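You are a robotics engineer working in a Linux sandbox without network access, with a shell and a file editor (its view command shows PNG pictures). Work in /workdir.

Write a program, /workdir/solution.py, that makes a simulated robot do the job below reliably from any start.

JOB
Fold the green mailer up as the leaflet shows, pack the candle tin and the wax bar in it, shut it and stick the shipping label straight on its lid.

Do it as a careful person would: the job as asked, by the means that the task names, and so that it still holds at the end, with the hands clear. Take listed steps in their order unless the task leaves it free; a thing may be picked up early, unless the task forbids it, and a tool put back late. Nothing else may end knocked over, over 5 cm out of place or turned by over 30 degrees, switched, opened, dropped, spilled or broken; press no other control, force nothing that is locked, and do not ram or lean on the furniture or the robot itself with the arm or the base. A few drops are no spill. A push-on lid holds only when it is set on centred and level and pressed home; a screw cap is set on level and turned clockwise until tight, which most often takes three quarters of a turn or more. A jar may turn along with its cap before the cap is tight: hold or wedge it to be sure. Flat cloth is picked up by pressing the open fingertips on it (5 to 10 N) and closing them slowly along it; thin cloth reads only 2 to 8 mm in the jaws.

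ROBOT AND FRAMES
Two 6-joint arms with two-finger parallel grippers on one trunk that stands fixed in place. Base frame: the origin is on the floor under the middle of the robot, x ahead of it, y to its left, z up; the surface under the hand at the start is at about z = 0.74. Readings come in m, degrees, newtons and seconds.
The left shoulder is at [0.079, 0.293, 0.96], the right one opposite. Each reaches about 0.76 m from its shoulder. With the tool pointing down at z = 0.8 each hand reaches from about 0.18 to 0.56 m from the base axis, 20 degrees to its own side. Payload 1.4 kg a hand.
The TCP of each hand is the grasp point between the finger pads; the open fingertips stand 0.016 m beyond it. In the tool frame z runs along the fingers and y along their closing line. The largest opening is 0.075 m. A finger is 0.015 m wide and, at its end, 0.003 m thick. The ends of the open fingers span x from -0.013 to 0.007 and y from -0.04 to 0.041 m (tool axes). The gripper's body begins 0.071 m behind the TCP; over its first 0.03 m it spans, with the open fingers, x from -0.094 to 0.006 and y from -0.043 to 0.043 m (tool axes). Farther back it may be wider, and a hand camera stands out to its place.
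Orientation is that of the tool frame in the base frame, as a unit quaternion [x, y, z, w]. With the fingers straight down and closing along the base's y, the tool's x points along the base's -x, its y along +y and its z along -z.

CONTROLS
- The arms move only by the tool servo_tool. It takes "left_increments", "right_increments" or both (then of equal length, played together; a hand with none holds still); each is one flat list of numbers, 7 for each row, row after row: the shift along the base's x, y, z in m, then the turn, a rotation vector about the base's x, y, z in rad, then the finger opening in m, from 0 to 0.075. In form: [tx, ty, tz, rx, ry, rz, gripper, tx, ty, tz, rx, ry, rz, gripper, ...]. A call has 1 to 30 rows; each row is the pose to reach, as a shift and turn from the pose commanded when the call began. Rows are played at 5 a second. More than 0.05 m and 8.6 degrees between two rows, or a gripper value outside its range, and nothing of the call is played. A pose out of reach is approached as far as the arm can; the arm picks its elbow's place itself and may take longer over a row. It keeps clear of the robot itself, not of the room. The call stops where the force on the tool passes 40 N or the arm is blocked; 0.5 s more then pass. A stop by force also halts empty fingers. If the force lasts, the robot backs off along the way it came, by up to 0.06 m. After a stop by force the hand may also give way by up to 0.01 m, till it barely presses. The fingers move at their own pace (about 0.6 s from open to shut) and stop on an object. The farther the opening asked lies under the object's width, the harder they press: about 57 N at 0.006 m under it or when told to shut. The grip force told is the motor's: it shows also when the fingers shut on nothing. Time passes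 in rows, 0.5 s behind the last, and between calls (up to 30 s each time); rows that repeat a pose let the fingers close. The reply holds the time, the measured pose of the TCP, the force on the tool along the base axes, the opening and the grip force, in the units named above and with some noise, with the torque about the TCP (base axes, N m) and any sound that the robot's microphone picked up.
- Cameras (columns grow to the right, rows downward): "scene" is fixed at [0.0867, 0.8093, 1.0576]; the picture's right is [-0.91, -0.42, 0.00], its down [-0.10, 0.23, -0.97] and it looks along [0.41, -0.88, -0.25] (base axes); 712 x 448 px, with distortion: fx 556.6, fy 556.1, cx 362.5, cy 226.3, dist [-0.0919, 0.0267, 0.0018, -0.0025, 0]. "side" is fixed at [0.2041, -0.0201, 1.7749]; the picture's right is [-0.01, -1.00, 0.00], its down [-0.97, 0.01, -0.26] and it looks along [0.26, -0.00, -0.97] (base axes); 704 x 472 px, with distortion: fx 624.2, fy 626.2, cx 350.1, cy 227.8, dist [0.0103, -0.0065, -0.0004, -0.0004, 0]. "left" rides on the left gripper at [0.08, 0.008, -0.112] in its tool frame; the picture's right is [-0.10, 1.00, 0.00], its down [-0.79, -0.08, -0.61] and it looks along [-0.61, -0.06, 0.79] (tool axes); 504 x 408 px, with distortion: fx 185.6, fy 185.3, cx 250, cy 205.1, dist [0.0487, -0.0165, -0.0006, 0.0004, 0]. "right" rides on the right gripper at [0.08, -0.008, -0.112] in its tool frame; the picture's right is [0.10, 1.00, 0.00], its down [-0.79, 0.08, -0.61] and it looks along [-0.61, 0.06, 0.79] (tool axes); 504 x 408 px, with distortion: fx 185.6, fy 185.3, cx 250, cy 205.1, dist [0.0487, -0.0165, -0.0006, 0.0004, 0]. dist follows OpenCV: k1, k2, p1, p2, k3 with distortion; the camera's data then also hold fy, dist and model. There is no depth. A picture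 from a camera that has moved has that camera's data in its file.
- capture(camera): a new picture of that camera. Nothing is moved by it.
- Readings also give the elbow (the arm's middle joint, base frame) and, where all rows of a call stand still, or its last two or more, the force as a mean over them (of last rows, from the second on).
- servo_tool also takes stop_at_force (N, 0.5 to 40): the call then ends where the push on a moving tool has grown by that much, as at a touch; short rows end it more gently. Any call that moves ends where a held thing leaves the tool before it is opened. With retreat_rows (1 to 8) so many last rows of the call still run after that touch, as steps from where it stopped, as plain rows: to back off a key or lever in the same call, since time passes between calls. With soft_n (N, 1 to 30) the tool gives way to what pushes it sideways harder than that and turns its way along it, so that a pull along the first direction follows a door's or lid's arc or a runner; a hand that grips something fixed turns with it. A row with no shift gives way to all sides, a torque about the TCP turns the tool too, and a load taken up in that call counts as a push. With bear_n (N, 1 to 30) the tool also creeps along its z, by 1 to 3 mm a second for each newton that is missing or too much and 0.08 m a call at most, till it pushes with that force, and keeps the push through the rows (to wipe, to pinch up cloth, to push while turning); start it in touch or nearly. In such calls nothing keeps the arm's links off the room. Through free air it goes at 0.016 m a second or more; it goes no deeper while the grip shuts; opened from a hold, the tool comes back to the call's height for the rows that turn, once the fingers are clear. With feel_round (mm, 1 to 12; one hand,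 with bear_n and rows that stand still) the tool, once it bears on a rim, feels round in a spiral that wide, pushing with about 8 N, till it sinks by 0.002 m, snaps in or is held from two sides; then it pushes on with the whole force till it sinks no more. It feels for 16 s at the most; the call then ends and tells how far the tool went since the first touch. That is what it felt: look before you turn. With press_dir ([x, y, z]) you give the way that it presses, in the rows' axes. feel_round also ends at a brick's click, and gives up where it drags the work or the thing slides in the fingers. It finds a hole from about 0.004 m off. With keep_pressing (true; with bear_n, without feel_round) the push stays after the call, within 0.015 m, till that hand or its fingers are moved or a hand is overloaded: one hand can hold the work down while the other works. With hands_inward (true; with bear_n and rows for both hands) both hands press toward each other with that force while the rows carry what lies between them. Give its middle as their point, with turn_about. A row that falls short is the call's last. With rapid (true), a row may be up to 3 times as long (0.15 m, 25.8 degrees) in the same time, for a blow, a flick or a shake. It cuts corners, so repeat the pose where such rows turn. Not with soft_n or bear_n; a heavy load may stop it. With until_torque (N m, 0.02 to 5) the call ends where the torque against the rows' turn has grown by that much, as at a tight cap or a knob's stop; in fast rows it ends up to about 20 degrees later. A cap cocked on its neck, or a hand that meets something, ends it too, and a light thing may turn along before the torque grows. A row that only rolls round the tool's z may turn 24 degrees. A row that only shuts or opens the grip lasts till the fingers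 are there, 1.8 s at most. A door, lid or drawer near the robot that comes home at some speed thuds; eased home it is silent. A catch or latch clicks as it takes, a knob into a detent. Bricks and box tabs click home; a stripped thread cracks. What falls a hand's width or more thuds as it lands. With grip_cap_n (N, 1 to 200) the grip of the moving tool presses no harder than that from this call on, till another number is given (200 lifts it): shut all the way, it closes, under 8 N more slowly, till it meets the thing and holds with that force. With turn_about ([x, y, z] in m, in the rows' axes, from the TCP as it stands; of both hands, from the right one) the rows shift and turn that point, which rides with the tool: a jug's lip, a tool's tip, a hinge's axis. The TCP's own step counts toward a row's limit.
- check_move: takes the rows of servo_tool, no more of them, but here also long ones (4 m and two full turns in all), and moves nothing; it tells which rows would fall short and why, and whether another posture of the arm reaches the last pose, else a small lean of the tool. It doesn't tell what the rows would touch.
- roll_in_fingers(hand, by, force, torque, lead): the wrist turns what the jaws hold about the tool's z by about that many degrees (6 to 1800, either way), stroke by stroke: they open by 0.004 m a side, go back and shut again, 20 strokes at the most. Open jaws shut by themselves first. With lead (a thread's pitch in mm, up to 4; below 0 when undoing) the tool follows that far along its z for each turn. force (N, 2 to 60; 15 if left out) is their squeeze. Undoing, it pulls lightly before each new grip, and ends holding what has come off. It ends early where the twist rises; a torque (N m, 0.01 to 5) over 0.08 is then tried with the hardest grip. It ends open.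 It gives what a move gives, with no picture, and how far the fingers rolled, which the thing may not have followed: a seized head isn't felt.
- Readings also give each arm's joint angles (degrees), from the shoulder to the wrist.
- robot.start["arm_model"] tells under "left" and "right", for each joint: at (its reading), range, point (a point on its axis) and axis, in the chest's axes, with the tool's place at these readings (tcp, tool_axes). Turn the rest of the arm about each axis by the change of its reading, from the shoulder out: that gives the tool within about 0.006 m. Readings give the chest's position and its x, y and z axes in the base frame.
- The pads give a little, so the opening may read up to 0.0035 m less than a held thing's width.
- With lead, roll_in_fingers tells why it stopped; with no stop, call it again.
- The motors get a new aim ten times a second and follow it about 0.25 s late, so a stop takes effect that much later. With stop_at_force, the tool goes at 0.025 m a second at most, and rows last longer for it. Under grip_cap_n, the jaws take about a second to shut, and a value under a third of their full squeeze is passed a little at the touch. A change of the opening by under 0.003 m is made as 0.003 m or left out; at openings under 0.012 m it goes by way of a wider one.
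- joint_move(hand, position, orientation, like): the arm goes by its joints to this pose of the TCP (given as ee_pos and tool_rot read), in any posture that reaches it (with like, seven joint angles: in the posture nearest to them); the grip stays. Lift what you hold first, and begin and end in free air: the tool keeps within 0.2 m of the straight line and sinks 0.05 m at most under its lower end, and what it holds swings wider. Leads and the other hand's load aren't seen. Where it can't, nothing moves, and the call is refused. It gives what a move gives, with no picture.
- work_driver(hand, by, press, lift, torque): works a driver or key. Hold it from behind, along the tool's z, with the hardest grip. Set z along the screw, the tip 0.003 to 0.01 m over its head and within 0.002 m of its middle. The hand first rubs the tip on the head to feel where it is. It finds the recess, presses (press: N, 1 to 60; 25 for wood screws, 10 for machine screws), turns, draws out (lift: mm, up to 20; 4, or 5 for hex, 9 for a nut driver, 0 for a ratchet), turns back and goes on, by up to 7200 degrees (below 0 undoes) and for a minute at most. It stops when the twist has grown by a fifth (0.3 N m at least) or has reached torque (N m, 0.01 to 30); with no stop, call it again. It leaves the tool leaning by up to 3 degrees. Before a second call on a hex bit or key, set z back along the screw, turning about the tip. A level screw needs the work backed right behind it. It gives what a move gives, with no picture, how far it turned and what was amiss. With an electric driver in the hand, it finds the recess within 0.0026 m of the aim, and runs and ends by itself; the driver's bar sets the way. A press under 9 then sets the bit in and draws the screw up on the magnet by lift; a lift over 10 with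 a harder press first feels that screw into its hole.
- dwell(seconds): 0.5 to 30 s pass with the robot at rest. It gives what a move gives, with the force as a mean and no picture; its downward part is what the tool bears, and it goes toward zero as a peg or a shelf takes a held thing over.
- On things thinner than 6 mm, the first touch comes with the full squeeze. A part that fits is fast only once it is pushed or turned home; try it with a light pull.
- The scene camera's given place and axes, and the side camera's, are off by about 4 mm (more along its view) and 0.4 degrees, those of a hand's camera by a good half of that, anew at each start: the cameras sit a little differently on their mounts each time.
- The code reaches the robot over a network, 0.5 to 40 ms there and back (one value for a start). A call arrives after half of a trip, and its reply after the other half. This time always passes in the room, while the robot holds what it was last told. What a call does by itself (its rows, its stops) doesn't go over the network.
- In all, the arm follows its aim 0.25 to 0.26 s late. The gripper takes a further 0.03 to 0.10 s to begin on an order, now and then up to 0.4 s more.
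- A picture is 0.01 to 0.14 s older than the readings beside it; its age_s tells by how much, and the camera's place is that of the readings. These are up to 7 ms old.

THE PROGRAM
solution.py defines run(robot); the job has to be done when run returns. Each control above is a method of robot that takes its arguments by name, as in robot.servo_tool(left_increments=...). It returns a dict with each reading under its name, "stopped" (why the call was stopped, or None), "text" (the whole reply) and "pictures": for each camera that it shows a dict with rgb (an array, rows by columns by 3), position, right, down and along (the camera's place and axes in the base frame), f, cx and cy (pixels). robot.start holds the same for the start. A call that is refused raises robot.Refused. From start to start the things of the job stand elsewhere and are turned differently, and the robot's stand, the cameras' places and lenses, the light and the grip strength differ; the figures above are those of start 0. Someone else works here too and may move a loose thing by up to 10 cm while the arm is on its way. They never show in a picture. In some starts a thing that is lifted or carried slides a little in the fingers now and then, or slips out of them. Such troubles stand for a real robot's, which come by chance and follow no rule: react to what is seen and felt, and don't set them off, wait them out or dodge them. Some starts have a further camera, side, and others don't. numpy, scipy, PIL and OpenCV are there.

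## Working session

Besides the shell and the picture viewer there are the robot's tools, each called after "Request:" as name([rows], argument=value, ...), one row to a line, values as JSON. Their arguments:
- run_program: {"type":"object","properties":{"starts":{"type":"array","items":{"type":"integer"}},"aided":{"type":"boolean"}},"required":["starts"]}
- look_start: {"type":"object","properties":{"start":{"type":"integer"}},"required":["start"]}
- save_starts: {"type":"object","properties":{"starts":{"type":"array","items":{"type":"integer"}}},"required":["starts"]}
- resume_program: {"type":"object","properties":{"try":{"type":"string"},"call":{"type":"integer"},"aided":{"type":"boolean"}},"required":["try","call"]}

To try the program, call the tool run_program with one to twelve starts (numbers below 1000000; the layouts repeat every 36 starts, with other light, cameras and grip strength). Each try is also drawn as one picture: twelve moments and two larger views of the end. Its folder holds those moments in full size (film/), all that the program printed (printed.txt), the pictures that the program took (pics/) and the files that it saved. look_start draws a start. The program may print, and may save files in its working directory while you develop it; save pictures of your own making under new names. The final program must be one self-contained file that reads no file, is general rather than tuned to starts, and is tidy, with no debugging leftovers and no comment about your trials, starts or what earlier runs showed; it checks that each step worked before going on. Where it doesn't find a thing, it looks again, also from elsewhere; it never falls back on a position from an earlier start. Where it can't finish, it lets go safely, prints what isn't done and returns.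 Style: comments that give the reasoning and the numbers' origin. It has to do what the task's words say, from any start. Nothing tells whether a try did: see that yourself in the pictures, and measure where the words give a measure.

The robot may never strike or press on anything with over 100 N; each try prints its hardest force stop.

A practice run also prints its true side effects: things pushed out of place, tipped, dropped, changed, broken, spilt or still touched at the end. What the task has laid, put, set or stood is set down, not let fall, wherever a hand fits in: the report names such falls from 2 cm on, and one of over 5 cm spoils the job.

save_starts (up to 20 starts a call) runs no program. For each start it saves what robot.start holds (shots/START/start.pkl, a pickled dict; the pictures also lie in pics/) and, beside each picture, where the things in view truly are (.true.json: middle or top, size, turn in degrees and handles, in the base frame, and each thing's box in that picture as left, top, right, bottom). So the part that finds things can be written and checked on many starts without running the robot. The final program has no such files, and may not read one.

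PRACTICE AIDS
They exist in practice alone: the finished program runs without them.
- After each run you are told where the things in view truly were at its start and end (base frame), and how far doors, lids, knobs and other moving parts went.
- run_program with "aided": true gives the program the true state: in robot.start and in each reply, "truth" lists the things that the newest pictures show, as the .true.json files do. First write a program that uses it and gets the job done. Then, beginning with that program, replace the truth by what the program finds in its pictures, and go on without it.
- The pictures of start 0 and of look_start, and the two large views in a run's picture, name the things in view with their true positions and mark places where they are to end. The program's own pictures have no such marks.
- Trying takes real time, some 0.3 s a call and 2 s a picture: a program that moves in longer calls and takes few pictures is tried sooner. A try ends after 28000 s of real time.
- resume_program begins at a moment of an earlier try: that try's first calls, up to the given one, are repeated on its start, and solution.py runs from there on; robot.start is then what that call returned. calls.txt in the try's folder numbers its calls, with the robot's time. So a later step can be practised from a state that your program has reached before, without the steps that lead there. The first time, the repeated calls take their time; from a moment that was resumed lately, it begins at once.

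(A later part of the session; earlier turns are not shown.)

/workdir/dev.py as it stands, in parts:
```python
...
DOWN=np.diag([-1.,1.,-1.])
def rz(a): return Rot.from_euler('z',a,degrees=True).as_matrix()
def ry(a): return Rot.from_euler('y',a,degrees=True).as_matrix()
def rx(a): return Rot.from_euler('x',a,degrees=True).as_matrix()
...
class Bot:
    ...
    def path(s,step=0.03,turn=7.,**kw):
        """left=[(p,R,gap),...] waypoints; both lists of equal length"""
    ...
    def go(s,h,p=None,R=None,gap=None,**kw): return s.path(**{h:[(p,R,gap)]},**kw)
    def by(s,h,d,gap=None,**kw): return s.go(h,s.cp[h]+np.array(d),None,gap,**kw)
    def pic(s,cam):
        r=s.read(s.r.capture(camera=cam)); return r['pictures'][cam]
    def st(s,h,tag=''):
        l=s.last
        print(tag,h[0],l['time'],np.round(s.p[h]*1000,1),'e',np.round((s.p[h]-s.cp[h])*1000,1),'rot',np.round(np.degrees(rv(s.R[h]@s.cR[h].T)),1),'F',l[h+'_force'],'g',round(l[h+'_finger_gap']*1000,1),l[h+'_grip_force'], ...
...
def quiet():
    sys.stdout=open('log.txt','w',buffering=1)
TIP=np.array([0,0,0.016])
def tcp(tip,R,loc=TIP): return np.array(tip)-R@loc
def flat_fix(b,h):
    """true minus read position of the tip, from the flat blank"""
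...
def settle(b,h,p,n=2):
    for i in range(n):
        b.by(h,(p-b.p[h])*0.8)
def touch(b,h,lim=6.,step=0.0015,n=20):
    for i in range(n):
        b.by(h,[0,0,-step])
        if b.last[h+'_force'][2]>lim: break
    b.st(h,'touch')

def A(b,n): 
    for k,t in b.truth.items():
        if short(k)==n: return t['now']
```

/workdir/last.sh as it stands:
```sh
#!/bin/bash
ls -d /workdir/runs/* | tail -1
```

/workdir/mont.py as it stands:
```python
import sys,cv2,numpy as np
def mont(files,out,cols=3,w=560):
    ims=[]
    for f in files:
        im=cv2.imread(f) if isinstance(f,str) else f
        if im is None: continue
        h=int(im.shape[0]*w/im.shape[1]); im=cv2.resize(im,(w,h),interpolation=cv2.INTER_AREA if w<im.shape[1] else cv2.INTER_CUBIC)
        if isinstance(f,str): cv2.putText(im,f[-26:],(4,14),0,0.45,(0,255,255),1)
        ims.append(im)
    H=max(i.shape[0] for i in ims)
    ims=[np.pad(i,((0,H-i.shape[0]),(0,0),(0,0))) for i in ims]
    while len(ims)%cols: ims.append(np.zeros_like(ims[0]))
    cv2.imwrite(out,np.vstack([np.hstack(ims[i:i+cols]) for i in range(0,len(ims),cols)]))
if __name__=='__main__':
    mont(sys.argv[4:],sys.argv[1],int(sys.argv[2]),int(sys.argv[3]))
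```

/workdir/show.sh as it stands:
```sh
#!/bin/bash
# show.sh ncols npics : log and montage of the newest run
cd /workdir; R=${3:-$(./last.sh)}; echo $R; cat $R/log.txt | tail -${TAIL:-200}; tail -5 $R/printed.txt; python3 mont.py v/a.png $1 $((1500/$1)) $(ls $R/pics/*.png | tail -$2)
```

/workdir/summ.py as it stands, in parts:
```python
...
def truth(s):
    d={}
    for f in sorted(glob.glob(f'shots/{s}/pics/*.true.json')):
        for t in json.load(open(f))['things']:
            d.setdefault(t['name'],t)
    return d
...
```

```bash
cd /workdir; ./show.sh 4 8
```

```text
/workdir/runs/011_start0
touch l 9.1 [454.6  25.8 758.6] e [-2.4  2.  10.8] rot [0.5 0.5 0.7] F [1.4, 0.5, 15.1] g 2.0 0.0  |432 -19 741 y-91 t0
fix right 133 0.11 [-3.9031 -9.3994  1.0325] [ 0.0903 -0.2828 -2.2933]
 r 14.3 [330.5 -44.9 769.1] e [0.5 1.8 0.6] rot [0.6 0.  0.3] F [-1.0, -3.8, 1.2] g 40.0 0.0  |432 -20 741 y-91 t0
touch r 16.4 [330.6 -45.9 767.7] e [0.6 0.8 2.2] rot [ 0.3 -0.1  0.3] F [-1.5, -2.2, 5.7] g 39.8 0.0  |432 -20 741 y-91 t0
 r 17.2 [331.  -45.8 768.3] e [ 1.   0.9 -0.2] rot [ 0.3 -0.3  0.3] F [-0.6, -0.7, 0.4] g 40.0 0.1  |432 -20 741 y-91 t0
 r 17.9 [332.2 -47.7 768.7] e [-0.8 -1.  -0.1] rot [-0.  -0.2  0. ] F [-1.7, -1.7, 0.5] g 40.0 0.2  |432 -20 741 y-91 t0
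 r 18.6 [332.8 -48.5 767.9] e [-3.2 -1.8 -1.2] rot [ 0.   0.5 -0.2] F [-4.7, -2.5, 2.7] g 40.3 0.6  |432 -20 741 y-91 t0
 r 19.3 [333.5 -49.1 767.8] e [-5.5 -2.4 -1.6] rot [-0.   0.9 -0.3] F [-6.3, -1.7, 3.8] g 40.3 0.6  |432 -20 741 y-91 t0
 r 20.1 [334.  -49.3 767.7] e [-8.  -2.6 -2. ] rot [-0.1  1.5 -0.4] F [-6.9, -2.2, 4.2] g 40.3 1.6  |432 -20 741 y-91 t0
 r 20.8 [335.6 -50.  767.4] e [-9.4 -3.3 -2.6] rot [-0.2  2.  -0.4] F [-8.2, -2.6, 6.9] g 40.3 1.4  |433 -20 741 y-90 t0
 r 21.5 [336.4 -50.3 767.5] e [-11.6  -3.6  -2.8] rot [-0.2  2.7 -0.4] F [-9.5, -1.9, 8.6] g 40.3 1.7  |433 -20 741 y-90 t0
 r 22.2 [336.9 -50.6 766.9] e [-14.1  -3.9  -3.7] rot [-0.3  3.2 -0.3] F [-12.2, -0.7, 10.4] g 40.3 2.1  |433 -20 741 y-90 t0
lift r 24.1 [349.2 -48.1 780. ] e [-3.9 -1.4 -4.6] rot [-0.   0.9 -0.3] F [-0.1, 0.9, -3.0] g 40.0 0.1  F=0.7 |434 -20 741 y-90 t0
back r 24.9 [328.1 -45.5 784.2] e [-0.   1.2 -0.4] rot [0.  0.6 0.8] F [1.7, 3.3, -2.8] g 40.0 0.1  F=0.7 |434 -20 741 y-90 t0
 r 27.1 [332.6 -44.1 768.4] e [-1.2  0.1 -0.5] rot [ 0.3  0.4 -0. ] F [-0.7, 0.9, 0.6] g 40.0 0.1  F=0.6 |434 -20 741 y-90 t0
touch r 29.9 [332.4 -44.5 767.7] e [-1.4 -0.3  2.8] rot [ 0.1  0.3 -0.1] F [-2.1, 0.7, 6.8] g 40.0 0.0  F=0.6 |434 -20 741 y-90 t0
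 r 30.7 [332.6 -44.3 768.3] e [-1.2 -0.1  0.4] rot [ 0.2  0.3 -0. ] F [-0.3, 2.7, 1.3] g 40.0 0.0  F=0.6 |434 -20 741 y-90 t0
 r 31.4 [334.5 -45.2 768.4] e [-2.3 -1.   0.2] rot [ 0.2  0.3 -0.4] F [-1.6, -2.5, 0.8] g 40.0 0.4  F=0.6 |434 -20 741 y-90 t0
 r 32.1 [335.1 -45.7 768.4] e [-4.7 -1.5 -0.1] rot [ 0.1  0.8 -0.4] F [-4.2, -2.8, 1.2] g 40.3 1.1  F=0.7 |434 -20 741 y-90 t0
 r 32.8 [336.1 -46.2 768.1] e [-6.7 -2.  -0.7] rot [ 0.1  1.4 -0.4] F [-6.1, -1.2, 3.3] g 40.3 1.0  F=0.4 |434 -20 741 y-90 t0
 r 33.5 [336.8 -46.3 767.6] e [-9.  -2.1 -1.5] rot [ 0.   2.1 -0.3] F [-9.1, -1.5, 5.4] g 40.3 1.7  F=0.3 |434 -20 741 y-90 t0
 r 34.3 [337.3 -46.5 767.2] e [-11.5  -2.3  -2.2] rot [ 0.   2.6 -0.3] F [-9.2, -1.9, 7.3] g 40.3 1.7  F=0.3 |434 -20 741 y-90 t0
 r 35.0 [337.8 -46.7 766.9] e [-14.   -2.5  -2.8] rot [-0.2  3.1 -0.3] F [-11.6, -1.5, 9.9] g 40.3 2.4  F=0.2 |434 -20 741 y-90 t0
 r 35.7 [338.8 -47.1 766.8] e [-16.   -2.9  -3.2] rot [-0.3  3.8 -0.3] F [-12.6, -1.1, 10.6] g 40.3 2.8  F=0.2 |434 -20 741 y-90 t0
lift r 37.6 [352.8 -45.7 780.3] e [-4.1 -1.5 -3.7] rot [ 0.1  1.  -0.2] F [0.4, 1.4, -2.6] g 40.0 0.1  F=0.6 |436 -21 741 y-89 t0
back r 38.4 [330.2 -44.9 780.9] e [-1.7 -0.7 -3.1] rot [-0.3  0.9  0.8] F [1.7, 2.6, -2.1] g 40.0 0.0  F=0.6 |436 -21 741 y-89 t0
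 r 40.5 [334.4 -46.1 768.3] e [-2.1  0.1 -0.2] rot [ 0.1  0.4 -0.2] F [-1.1, 2.0, 0.3] g 40.0 0.1  F=0.6 |436 -21 741 y-89 t0
touch r 42.7 [334.6 -46.4 767.5] e [-1.9 -0.2  2. ] rot [ 0.1  0.4 -0.2] F [-3.5, -1.5, 7.6] g 40.0 0.0  F=0.6 |436 -21 741 y-89 t0
 r 43.4 [334.6 -46.1 768.2] e [-1.9  0.1 -0.3] rot [ 0.2  0.3 -0.2] F [-1.4, 0.7, 3.8] g 40.0 0.1  F=0.6 |436 -21 741 y-89 t0
 r 44.2 [336.7 -47.  768.6] e [-2.8 -0.8 -0.2] rot [ 0.2  0.3 -0.4] F [-3.3, -1.7, 0.7] g 40.0 0.6  F=0.6 |436 -21 741 y-89 t0
 r 44.9 [337.6 -47.2 768.3] e [-4.9 -1.  -0.8] rot [ 0.3  0.8 -0.5] F [-4.7, -3.5, 1.0] g 40.3 0.8  F=0.3 |436 -21 741 y-89 t0
 r 45.6 [338.3 -47.6 767.9] e [-7.2 -1.4 -1.5] rot [ 0.1  1.2 -0.4] F [-6.5, -2.7, 3.6] g 40.3 0.9  F=0.2 |436 -21 741 y-89 t0
 r 46.3 [339.  -47.6 767.5] e [-9.5 -1.4 -2.2] rot [ 0.   1.9 -0.3] F [-8.3, -1.5, 5.6] g 40.3 1.5  |436 -21 741 y-89 t0
 r 47.1 [339.7 -48.  767.1] e [-11.8  -1.8  -2.9] rot [-0.1  2.5 -0.3] F [-10.5, -0.1, 10.1] g 40.3 2.5  |436 -21 741 y-89 t0
 r 47.8 [340.4 -48.  767.1] e [-14.1  -1.8  -3.2] rot [-0.2  3.1 -0.2] F [-10.8, -1.7, 9.0] g 40.3 2.3  |436 -21 741 y-89 t0
 r 48.5 [341.  -48.4 767. ] e [-16.5  -2.2  -3.6] rot [-0.2  3.8 -0.2] F [-13.3, -0.8, 10.8] g 40.3 2.4  |436 -21 741 y-89 t0
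lift r 50.4 [355.8 -47.8 780.8] e [-3.8 -1.6 -3.8] rot [-0.   0.9 -0.2] F [-0.4, 0.2, -3.0] g 40.0 0.1  F=0.8 |438 -22 741 y-88 t0
back r 51.2 [333.1 -47.8 782.8] e [-1.5 -1.6 -1.8] rot [-0.3  0.9  0.8] F [0.3, 3.1, -1.5] g 40.0 0.0  F=0.8 |438 -22 741 y-88 t0
free r 51.9 [305.4 -46.2 783.1] e [ 0.8  0.  -1.5] rot [0.  0.7 0.8] F [1.5, 2.1, -2.4] g 40.0 0.2  F=0.8 |438 -22 741 y-88 t0
 r 55.3 [302.3 -59.6 757.8] e [-1.8 -5.3  3.1] rot [-1.1  0.3 -0. ] F [-6.8, -1.6, 10.6] g 2.0 0.1  F=0.8 |438 -22 741 y-88 t0
STOP stopped in row 4 (right hand): the force on the tool passed its limit 
fold 20 r 56.4 [304.3 -60.3 758.2] e [0. 0. 0.] rot [0. 0. 0.] F [-2.9, 3.4, 8.3] g 2.0 0.2  F=0.8 |438 -22 741 y-88 t0
rel r 57.8 [338.4 -59.5 760.2] e [ 3.5 -1.9  3.4] rot [-0.8 -1.4 -1.1] F [-3.0, 0.7, 10.0] g 2.0 0.1  |438 -22 741 y-88 t0
|438 -22 741 y-88 t0
fold 45 r 65.8 [352.6 -60.3 790.3] e [ 3.1 -2.7 -1.9] rot [-0.3 -1.3 -1.3] F [-0.5, 0.8, -2.5] g 2.0 0.1  |438 -22 741 y-88 t0
rel r 67.4 [338.4 -61.1 762.6] e [ 3.3 -3.5  1.4] rot [-0.9 -0.6 -0.6] F [0.8, 0.8, 2.1] g 2.0 0.1  |438 -22 741 y-88 t0
|438 -22 741 y-88 t0
fold 70 r 76.4 [370.5 -60.8 801.8] e [ 2.7 -3.2 -2. ] rot [-0.3 -1.2 -1.4] F [-0.4, -0.4, -1.0] g 2.0 0.1  |438 -22 741 y-88 t0
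rel r 78.5 [336.8 -62.1 760.5] e [ 1.9 -4.5  3.7] rot [-1.7 -0.9 -0.4] F [-4.9, -0.5, 11.1] g 2.0 0.0  |438 -22 741 y-88 t0
|438 -22 741 y-88 t0
fold 90 r 88.4 [387.6 -58.8 808.1] e [ 2.7 -1.2  1.3] rot [ 0.1 -1.6 -1.4] F [-2.2, -2.6, 0.5] g 2.0 0.1  |438 -22 741 y-88 t0
rel r 90.9 [336.1 -62.2 760.5] e [ 1.2 -4.6  3.7] rot [-1.5 -0.6 -0.4] F [-4.0, -0.7, 11.3] g 2.0 0.0  |438 -22 741 y-88 t0
|438 -22 741 y-88 t0
fold 110 r 101.6 [405.1 -59.6 805.9] e [ 3.1 -2.   2.1] rot [-0.1 -1.4 -1.4] F [-4.1, -2.8, 0.5] g 2.0 0.1  |438 -22 741 y-88 t0
rel r 104.5 [336.3 -62.6 760.6] e [ 1.4 -5.   3.8] rot [-1.5 -0.6 -0.4] F [-5.6, -0.8, 11.0] g 2.0 0.2  |438 -22 741 y-88 t0
|438 -22 741 y-88 t0
fold 130 r 115.9 [418.1 -61.1 796.6] e [ 1.1 -3.5  1.5] rot [-0.6 -0.9 -1.5] F [-3.8, -1.8, 1.0] g 2.0 0.1  |438 -22 741 y-88 t0
rel r 119.3 [336.5 -62.3 760.3] e [ 1.6 -4.7  3.5] rot [-1.4 -0.7 -0.4] F [-4.2, 0.7, 10.4] g 2.0 0.0  |438 -22 741 y-88 t0
|438 -22 741 y-88 t0
|438 -22 741 y-88 t0
```

```bash
cd /workdir; cat >> dev.py <<'E'
def boxp(b,u,v,z=0.):
    m=b.truth['green mailer']; return np.r_[m['centre'][:2],0.74]+rz(m['yaw']+90)@np.array([u,v,z])
E
cat > solution.py <<'E'
import sys; sys.path.insert(0,'/workdir')
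from dev import *
def run(robot):
    quiet()
    b=Bot(robot); h='right'
    RL=rx(-10)@rz(-30)@DOWN
    b.path(left=[(tcp(boxp(b,0.035,0.03,0.05),RL),RL,0.003)],right=[(boxp(b,-0.13,-0.13,0.12),rz(60)@DOWN,0.07)])
    b.go('left',tcp(boxp(b,0.035,0.03,0.004),RL))
    touch(b,'left',18)
    for lean,G,pre,roll in ((10,0.06,0.010,0),(10,0.06,0.006,0),(7,0.07,0.010,0),(12,0.05,0.010,-5),(12,0.05,0.010,5),(12,0.05,0.014,0)):
        print('---',lean,G,pre,roll)
        RR=rx(roll)@ry(-lean)@rz(90)@DOWN
        loc=np.array([0,G/2,0.016]); 
        if (RR@loc)[0]>(RR@TIP)[0]: loc[1]*=-1
        b.go(h,tcp(boxp(b,-0.122,-0.04,0.015),RR,loc),RR,G)
        d=flat_fix(b,h)
        P0=tcp(boxp(b,-0.114,-0.035,0.005),RR,loc)-d
        b.go(h,P0); settle(b,h,P0)
        touch(b,h,5.5,0.001)
        b.by(h,[0,0,0.002])
        e0=(b.p[h]-b.cp[h])[0]
        for i in range(10):
            b.by(h,[0.003,0,0.0002])
            if (b.p[h]-b.cp[h])[0]<-pre: break
        b.st(h,'pre')
        c=b.cp[h].copy()
        b.path(right=[(c+[0.0002*i,0,0.002*i],) for i in range(1,5)]); b.st(h,'lift')
        c=b.cp[h].copy()
        b.path(right=[(c+[0.0004*i,0,0.002*i],) for i in range(1,5)]); b.st(h,'lift')
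        b.by(h,[-0.03,0,0.0]); b.st(h,'back')
        if A(b,'F')>3: break
    b.pic(h);b.pic('scene')
E
```

```text
(no output)
```

Request:
run_program(starts=[0], aided=true)

```text
start 0: the program ran to its end; ended at 95 s after 121 calls; force stops 0; side effects: sp mailer is still touched; picture: runs/012_start0/film.png
truly, at the start (base frame, m): green mailer middle [0.432, -0.019, 0.741], turned -91.0 degrees; candle tin middle [0.351, 0.291, 0.75], turned -88.0 degrees; green mailer inside top [0.436, -0.02, 0.743], turned -91.0 degrees; wax bar middle [0.488, 0.309, 0.749], turned -94.0 degrees; shipping label middle [0.538, -0.319, 0.815], turned -87.0 degrees; green mailer right front ear middle [0.354, -0.128, 0.741], turned to -0.0 degrees (shut 90.0, open 0.0); green mailer front wall middle [0.354, -0.018, 0.741], turned to 0.0 degrees (shut 90.0, open 0.0); green mailer left inner wall middle [0.435, 0.174, 0.741], turned to -0.0 degrees (shut 90.0, open 0.0); green mailer left front ear middle [0.358, 0.092, 0.741], turned to -0.0 degrees (shut 90.0, open 0.0); green mailer left wall top middle [0.435, 0.14, 0.741], turned to -0.0 degrees (shut 90.0, open 0.0); green mailer left outer wall middle [0.434, 0.106, 0.741], turned to -0.0 degrees (shut 90.0, open 0.0); green mailer right outer wall middle [0.43, -0.144, 0.741], turned to -0.0 degrees (shut 90.0, open 0.0); green mailer right wall top middle [0.43, -0.179, 0.741], turned to -0.0 degrees (shut 90.0, open 0.0); green mailer right inner wall middle [0.429, -0.213, 0.741], turned to -0.0 degrees (shut 90.0, open 0.0); green mailer left back ear middle [0.51, 0.089, 0.741], turned to 0.0 degrees (shut 90.0, open 0.0); green mailer right back ear middle [0.507, -0.131,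 0.741], turned to 0.0 degrees (shut 90.0, open 0.0)
truly, at the end (base frame, m): green mailer middle [0.433, -0.02, 0.741], turned -90.0 degrees; candle tin middle [0.351, 0.291, 0.75], turned -88.0 degrees; green mailer inside top [0.437, -0.02, 0.743], turned -90.0 degrees; wax bar middle [0.488, 0.309, 0.749], turned -94.0 degrees; shipping label middle [0.538, -0.319, 0.815], turned -87.0 degrees; green mailer front wall middle [0.355, -0.02, 0.742], turned to 0.8 degrees (shut 90.0, open 0.0); green mailer back wall middle [0.511, -0.021, 0.742], turned to 0.0 degrees (shut 90.0, open 0.0); green mailer left back ear middle [0.51, 0.089, 0.742], turned to 0.0 degrees (shut 90.0, open 0.0); green mailer right front ear middle [0.356, -0.13, 0.742], turned to 0.0 degrees (shut 90.0, open 0.0); green mailer left outer wall middle [0.434, 0.105, 0.742], turned to 0.0 degrees (shut 90.0, open 0.0); green mailer left wall top middle [0.434, 0.139, 0.742], turned to -0.0 degrees (shut 90.0, open 0.0); green mailer lid middle [0.587, -0.021, 0.742], turned to -0.0 degrees (shut 90.0, open 0.0); green mailer left front ear middle [0.357, 0.09, 0.742], turned to 0.0 degrees (shut 90.0, open 0.0); green mailer left lid wing middle [0.587, 0.084, 0.742], turned to 0.0 degrees (shut 90.0, open 0.0); green mailer right outer wall middle [0.432, -0.145, 0.742], turned to 0.0 degrees (shut 90.0, open 0.0); green mailer left inner wall middle [0.434, 0.173, 0.742], turned to -0.0 degrees (shut 90.0, open 0.0)
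truly, parts that move: green mailer right front ear turns from 90 (shut) to 0 (open) degrees: -0 at the start, -0 to -0 on the way, 0 at the end; green mailer front wall turns from 90 (shut) to 0 (open) degrees: 0 at the start, 0 to 7.9 on the way, 0.8 at the end; green mailer left inner wall turns from 90 (shut) to 0 (open) degrees: -0 at the start, -0 to -0 on the way, -0 at the end; green mailer left front ear turns from 90 (shut) to 0 (open) degrees: -0 at the start, -0 to -0 on the way, 0 at the end; green mailer left wall top turns from 90 (shut) to 0 (open) degrees: -0 at the start, -0 to -0 on the way, -0 at the end; green mailer left outer wall turns from 90 (shut) to 0 (open) degrees: -0 at the start, -0 to -0 on the way, 0 at the end; green mailer right outer wall turns from 90 (shut) to 0 (open) degrees: -0 at the start, -0 to -0 on the way, 0 at the end; green mailer right wall top turns from 90 (shut) to 0 (open) degrees: -0 at the start, -0 to -0 on the way, -0 at the end
```

```bash
cd /workdir; ./show.sh 4 8
```

```text
/workdir/runs/012_start0
touch l 10.5 [465.4  15.  758.2] e [-2.1  1.8 13.4] rot [0.4 0.6 0.9] F [4.6, 0.3, 18.3] g 2.0 0.0  |432 -19 741 y-91 t0
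--- 10 0.06 0.01 0
fix right 92 0.13 [-2.8062 -9.0749  0.524 ] [-0.7833 -0.5845 -2.6267]
touch r 19.2 [346.6 -44.2 762.7] e [-1.5 -0.3  2.9] rot [ 0.4  0.6 -0.3] F [-1.5, -1.7, 6.8] g 61.6 0.0  |432 -20 741 y-91 t0
pre r 24.1 [352.1 -44.6 762.3] e [-11.   -0.7  -0.5] rot [ 0.5  2.1 -0.9] F [-6.4, -3.0, 1.6] g 59.1 2.1  |432 -20 741 y-91 t0
lift r 25.4 [353.1 -44.9 765.7] e [-10.8  -1.   -5.1] rot [ 0.4  2.4 -0.9] F [-3.3, 1.4, -3.9] g 59.1 1.4  F=2.1 |433 -20 741 y-91 t0
lift r 26.7 [362.8 -43.6 775.6] e [-2.7  0.3 -3.2] rot [ 0.4  0.4 -0.3] F [0.5, 0.2, -2.2] g 58.8 0.1  F=1.0 |433 -20 741 y-91 t0
back r 27.4 [333.2 -46.8 777.2] e [-2.3 -2.9 -1.6] rot [-0.3  1.   0.8] F [2.2, 2.3, -2.1] g 58.8 0.1  F=1.0 |433 -20 741 y-91 t0
--- 10 0.06 0.006 0
fix right 85 0.17 [-3.5469 -7.2672  0.018 ] [-0.827  -0.5282 -2.7283]
touch r 35.0 [348.9 -46.6 762.3] e [-2.1 -0.7  2.8] rot [ 0.2  0.3 -0.2] F [-2.6, -3.3, 8.6] g 58.8 0.0  F=1.0 |433 -20 741 y-91 t0
pre r 37.9 [352.  -47.8 762.4] e [-8.  -1.9  0.3] rot [ 0.1  1.6 -0.7] F [-5.5, -2.1, 5.0] g 59.1 1.1  F=0.9 |433 -20 741 y-91 t0
lift r 39.2 [352.5 -47.4 764.8] e [-8.3 -1.5 -5.3] rot [ 0.1  1.8 -0.7] F [-0.7, 2.5, -2.7] g 59.1 1.1  F=2.3 |433 -20 741 y-91 t0
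lift r 40.5 [357.9 -46.  774.1] e [-4.5 -0.1 -4. ] rot [-0.   1.  -0.4] F [-0.2, -0.5, -3.0] g 58.8 0.1  F=0.6 |433 -20 741 y-91 t0
back r 41.3 [330.2 -47.7 774.7] e [-2.2 -1.8 -3.4] rot [-0.5  1.2  0.8] F [1.5, 2.7, -1.8] g 58.8 0.1  F=0.6 |433 -20 741 y-91 t0
--- 7 0.07 0.01 0
fix right 94 0.17 [-2.6555 -7.634   1.6433] [-0.7676 -0.508  -2.8392]
touch r 47.9 [352.8 -45.9 762.1] e [ 0.1 -1.   3.2] rot [ 0.  -0.3 -0.3] F [-0.5, -1.2, 5.9] g 69.7 0.0  F=0.6 |433 -20 741 y-91 t0
pre r 53.0 [359.3 -46.1 761.5] e [-11.4  -1.2  -0.6] rot [ 0.3  2.4 -1. ] F [-8.2, -2.7, 1.0] g 70.0 1.4  F=0.5 |433 -20 741 y-91 t0
lift r 54.3 [360.2 -46.2 765.3] e [-11.3  -1.3  -4.8] rot [ 0.1  2.5 -1. ] F [-3.7, -0.2, -3.8] g 70.0 1.3  F=3.3 |433 -20 741 y-90 t0
EXTRA {'right hand out of reach, approached as far as the arm can': 'row 4 (row 4: the arm would meet the other arm; short by 0.005 m and 0.0 degrees)'}
lift r 55.6 [367.6 -45.9 770.5] e [-5.5 -1.  -7.6] rot [ 0.   1.  -0.4] F [0.0, 0.1, -2.6] g 69.7 0.1  F=0.9 |433 -20 741 y-90 t0
back r 56.3 [338.2 -47.  771.8] e [-4.9 -2.1 -6.3] rot [-0.4  1.2  0.6] F [1.9, 3.1, -2.4] g 69.7 0.1  F=0.9 |433 -20 741 y-90 t0
--- 12 0.05 0.01 -5
fix right 90 0.17 [-2.0429 -9.6229  0.9204] [-0.6999 -0.5284 -2.0842]
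touch r 62.7 [343.6 -41.7 763.4] e [-5.  -3.3 -0.7] rot [-0.5  0.9  0. ] F [-4.4, -3.5, 6.8] g 50.4 0.8  F=0.9 |433 -20 741 y-90 t0
pre r 65.5 [347.5 -41.7 763.3] e [-10.1  -3.3  -3.4] rot [-0.1  1.8 -0.5] F [-5.9, -3.9, 2.0] g 50.7 1.2  F=0.8 |433 -20 741 y-90 t0
lift r 66.9 [348.  -41.4 765.2] e [-10.4  -3.   -9.5] rot [ 0.   2.1 -0.7] F [-2.8, 1.3, -3.8] g 50.7 1.0  F=1.3 |433 -20 741 y-90 t0
lift r 68.2 [348.8 -41.4 773.1] e [-11.2  -3.   -9.6] rot [-0.1  2.2 -0.8] F [-3.1, -0.1, -4.8] g 50.7 1.4  F=7.9 |433 -20 742 y-90 t0
back r 68.9 [326.1 -39.4 775.6] e [-3.9 -1.  -7.1] rot [-0.2  1.2  0.7] F [2.0, 2.7, -2.1] g 50.4 0.1  F=0.4 |433 -20 741 y-90 t0
--- 12 0.05 0.01 5
fix right 95 0.12 [-2.8755 -9.7584  0.7822] [-0.7324 -0.2833 -2.1018]
touch r 74.5 [344.4 -46.3 763.6] e [-1.  -2.  -1.4] rot [-0.2 -0.3 -0.6] F [-3.3, -3.5, 5.8] g 50.4 0.0  F=0.4 |433 -20 741 y-90 t0
pre r 78.8 [348.1 -47.2 762.7] e [-12.3  -2.9  -5.3] rot [-0.   2.5 -0.8] F [-7.3, -1.9, 1.5] g 50.7 1.4  F=0.2 |433 -20 741 y-90 t0
lift r 80.2 [355.  -46.3 768.4] e [-6.2 -2.  -7.6] rot [ 0.2  1.2 -0.4] F [-0.3, 0.9, -2.8] g 50.4 0.1  |433 -20 741 y-90 t0
lift r 81.5 [359.6 -42.6 777.1] e [-3.2  1.7 -6.9] rot [ 0.7  0.3 -0.4] F [-0.6, 0.6, -2.7] g 50.4 0.1  |433 -20 741 y-90 t0
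back r 82.2 [328.4 -46.  777.6] e [-4.4 -1.7 -6.4] rot [-0.3  1.1  0.7] F [1.6, 3.0, -2.3] g 50.4 0.1  |433 -20 741 y-90 t0
--- 12 0.05 0.014 0
fix right 94 0.11 [-2.9561 -8.3795  1.459 ] [-0.5171 -0.3176 -1.9921]
touch r 87.6 [343.4 -46.2 762.7] e [-5.1 -0.5 -1.9] rot [ 0.1  0.7 -0.4] F [-3.0, -2.7, 6.2] g 50.4 0.3  |433 -20 741 y-90 t0
pre r 91.9 [348.8 -47.  761.7] e [-14.7  -1.3  -5.9] rot [ 0.3  3.2 -0.9] F [-8.2, -2.2, 5.8] g 50.7 2.3  |433 -20 741 y-90 t0
lift r 93.3 [349.3 -46.5 764.8] e [-15.   -0.8 -10.8] rot [ 0.3  3.2 -1. ] F [-4.4, 1.8, -3.3] g 50.7 2.0  F=1.4 |433 -20 741 y-90 t0
lift r 94.6 [359.9 -45.9 774.7] e [-6.  -0.2 -8.9] rot [-0.   0.9 -0.4] F [-0.5, 0.6, -2.2] g 50.4 0.1  F=0.8 |433 -20 741 y-90 t0
back r 95.4 [332.6 -47.5 776.5] e [-3.3 -1.8 -7.1] rot [-0.2  1.   0.5] F [2.5, 3.2, -2.1] g 50.4 0.1  F=0.8 |433 -20 741 y-90 t0
```

```bash
cd /workdir; ls; cat dev.py; cat solution.py; cat show.sh last.sh
```

```text
__pycache__
dev.py
geo.py
ident.py
kin0.py
last.sh
mont.py
pics
pnp0.py
runs
shots
show.sh
solution.py
start0
summ.py
v
"""development helpers"""
import numpy as np, cv2, json, pickle
from scipy.spatial.transform import Rotation as Rot
np.set_printoptions(precision=4,suppress=True,linewidth=160)
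DOWN=np.diag([-1.,1.,-1.])
def rz(a): return Rot.from_euler('z',a,degrees=True).as_matrix()
def ry(a): return Rot.from_euler('y',a,degrees=True).as_matrix()
def rx(a): return Rot.from_euler('x',a,degrees=True).as_matrix()
def rv(R): return Rot.from_matrix(R).as_rotvec()
def mat(v): return Rot.from_rotvec(v).as_matrix()
SH={'green mailer ':'','left':'L','right':'R',' front ear':'fe',' back ear':'be',' inner wall':'in',' outer wall':'out',' wall top':'top',' lid wing':'wing','front wall':'F','back wall':'B','tuck flap':'tuck'}
def short(n):
    for k,v in SH.items(): n=n.replace(k,v)
    return n
class Bot:
    def __init__(s,robot):
        s.r=robot; s.last=robot.start; s.p={};s.R={};s.cp={};s.cR={};s.gap={};s.truth={}
        if 'left_ee_pos' not in s.last: s.last=robot.dwell(seconds=0.5)
        s.read(s.last)
        for h in ('left','right'):
            s.cp[h]=s.p[h].copy(); s.cR[h]=s.R[h].copy(); s.gap[h]=min(0.075,max(0,s.last[h+'_finger_gap']))
    def read(s,r):
        if 'left_ee_pos' in r:
            s.last=r
            for h in ('left','right'):
                s.p[h]=np.array(r[h+'_ee_pos']); s.R[h]=Rot.from_quat(r[h+'_tool_rot']).as_matrix()
        s.now={}
        for t in r.get('truth',[]) or []: s.truth[t['name']]=t; s.now[t['name']]=t
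        return r
    def angles(s):
        o=' '.join('%s=%.1f'%(short(n),t['now']) for n,t in sorted(s.now.items()) if 'now' in t)
        m=s.now.get('green mailer')
        return o+(' |%.0f %.0f %.0f y%.0f t%.0f'%(*np.array(m['centre'])*1000,m['yaw'],m['tilt']) if m else '')
    def path(s,step=0.03,turn=7.,**kw):
        """left=[(p,R,gap),...] waypoints; both lists of equal length"""
        way={h:kw.pop(h) for h in ('left','right') if h in kw}
        n=len(next(iter(way.values())))
        seq={h:[] for h in way}; cur={h:(s.cp[h],s.cR[h],s.gap[h]) for h in way}
        for i in range(n):
            tg={}
            k=1
            for h in way:
                w=list(way[h][i])+[None]*3
                tg[h]=tuple(c if x is None else (np.array(x,float) if j<2 else x) for j,(x,c) in enumerate(zip(w[:3],cur[h])))
                k=max(k,int(np.ceil(np.linalg.norm(tg[h][0]-cur[h][0])/step-1e-6)),int(np.ceil(np.degrees(np.linalg.norm(rv(tg[h][1]@cur[h][1].T)))/turn-1e-6)))
            for h in way:
                d=rv(tg[h][1]@cur[h][1].T)
                for j in range(1,k+1):
                    f=j/k; seq[h].append((cur[h][0]+f*(tg[h][0]-cur[h][0]),mat(f*d)@cur[h][1],cur[h][2]+f*(tg[h][2]-cur[h][2])))
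            cur=tg
        N=len(next(iter(seq.values())))
        for a in range(0,N,30):
            args={}
            for h in way:
                rows=[]
                for p,R,g in seq[h][a:a+30]:
                    rows+=[float(x) for x in (*(p-s.cp[h]),*rv(R@s.cR[h].T),min(0.075,max(0,g)))]
                args[h+'_increments']=rows
            r=s.read(s.r.servo_tool(**args,**kw))
            for h in way: s.cp[h],s.cR[h],s.gap[h]=seq[h][a:a+30][-1]
            if not r['stopped'] and not kw.get('bear_n'):
                pickle.dump(({h:(s.cp[h].copy(),s.cR[h].copy()) for h in way},{k:v for k,v in r.items() if k not in('truth','text')}),open('moves.pkl','ab'))
            ex={k:v for k,v in r.items() if not k.startswith(('chest','truth','pictures','text','time','stopped','stops so')) and not k.endswith(('_ee_pos','_tool_rot','force','_torque','_gap','angles','_elbow','z of'))}
            if ex: print('EXTRA',ex)
            if kw.get('bear_n'):
                for h in way: s.cp[h]=s.p[h].copy()
            if r['stopped']:
                print('STOP',r['stopped'][:70])
                for h in way: s.cp[h]=s.p[h].copy(); s.cR[h]=s.R[h].copy()
                break
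        return r
    def go(s,h,p=None,R=None,gap=None,**kw): return s.path(**{h:[(p,R,gap)]},**kw)
    def by(s,h,d,gap=None,**kw): return s.go(h,s.cp[h]+np.array(d),None,gap,**kw)
    def pic(s,cam):
        r=s.read(s.r.capture(camera=cam)); return r['pictures'][cam]
    def st(s,h,tag=''):
        l=s.last
        print(tag,h[0],l['time'],np.round(s.p[h]*1000,1),'e',np.round((s.p[h]-s.cp[h])*1000,1),'rot',np.round(np.degrees(rv(s.R[h]@s.cR[h].T)),1),'F',l[h+'_force'],'g',round(l[h+'_finger_gap']*1000,1),l[h+'_grip_force'],l.get('sound',''),ang(s))
import sys
def quiet():
    sys.stdout=open('log.txt','w',buffering=1)
TIP=np.array([0,0,0.016])
def tcp(tip,R,loc=TIP): return np.array(tip)-R@loc
def flat_fix(b,h):
    """true minus read position of the tip, from the flat blank"""
    import pnp0
    from geo import camR
    b.read(b.r.dwell(seconds=0.5)); c=b.pic(h); m=b.truth['green mailer']
    R,t,n,e,C,_=pnp0.fit(c,np.array([*m['centre'][:2],m['yaw']+90]))
    dR=R@camR(c).T; p=b.p[h]+b.R[h]@TIP
    d=t+dR@(p-c['position'])-p
    print('fix',h,n,round(e,2),d*1000,np.degrees(rv(dR)))
    return d
def ang(b):
    import re
    return re.sub(r'\w+=-?0\.[01] ','',b.angles())
def settle(b,h,p,n=2):
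    for i in range(n):
        b.by(h,(p-b.p[h])*0.8)
def touch(b,h,lim=6.,step=0.0015,n=20):
    for i in range(n):
        b.by(h,[0,0,-step])
        if b.last[h+'_force'][2]>lim: break
    b.st(h,'touch')

def A(b,n): 
    for k,t in b.truth.items():
        if short(k)==n: return t['now']
def boxp(b,u,v,z=0.):
    m=b.truth['green mailer']; return np.r_[m['centre'][:2],0.74]+rz(m['yaw']+90)@np.array([u,v,z])
import sys; sys.path.insert(0,'/workdir')
from dev import *
def run(robot):
    quiet()
    b=Bot(robot); h='right'
    RL=rx(-10)@rz(-30)@DOWN
    b.path(left=[(tcp(boxp(b,0.035,0.03,0.05),RL),RL,0.003)],right=[(boxp(b,-0.13,-0.13,0.12),rz(60)@DOWN,0.07)])
    b.go('left',tcp(boxp(b,0.035,0.03,0.004),RL))
    touch(b,'left',18)
    for lean,G,pre,roll in ((10,0.06,0.010,0),(10,0.06,0.006,0),(7,0.07,0.010,0),(12,0.05,0.010,-5),(12,0.05,0.010,5),(12,0.05,0.014,0)):
        print('---',lean,G,pre,roll)
        RR=rx(roll)@ry(-lean)@rz(90)@DOWN
        loc=np.array([0,G/2,0.016]); 
        if (RR@loc)[0]>(RR@TIP)[0]: loc[1]*=-1
        b.go(h,tcp(boxp(b,-0.122,-0.04,0.015),RR,loc),RR,G)
        d=flat_fix(b,h)
        P0=tcp(boxp(b,-0.114,-0.035,0.005),RR,loc)-d
        b.go(h,P0); settle(b,h,P0)
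        touch(b,h,5.5,0.001)
        b.by(h,[0,0,0.002])
        e0=(b.p[h]-b.cp[h])[0]
        for i in range(10):
            b.by(h,[0.003,0,0.0002])
            if (b.p[h]-b.cp[h])[0]<-pre: break
        b.st(h,'pre')
        c=b.cp[h].copy()
        b.path(right=[(c+[0.0002*i,0,0.002*i],) for i in range(1,5)]); b.st(h,'lift')
        c=b.cp[h].copy()
        b.path(right=[(c+[0.0004*i,0,0.002*i],) for i in range(1,5)]); b.st(h,'lift')
        b.by(h,[-0.03,0,0.0]); b.st(h,'back')
        if A(b,'F')>3: break
    b.pic(h);b.pic('scene')
#!/bin/bash
# show.sh ncols npics : log and montage of the newest run
cd /workdir; R=${3:-$(./last.sh)}; echo $R; cat $R/log.txt | tail -${TAIL:-200}; tail -5 $R/printed.txt; python3 mont.py v/a.png $1 $((1500/$1)) $(ls $R/pics/*.png | tail -$2)
#!/bin/bash
ls -d /workdir/runs/* | tail -1
```

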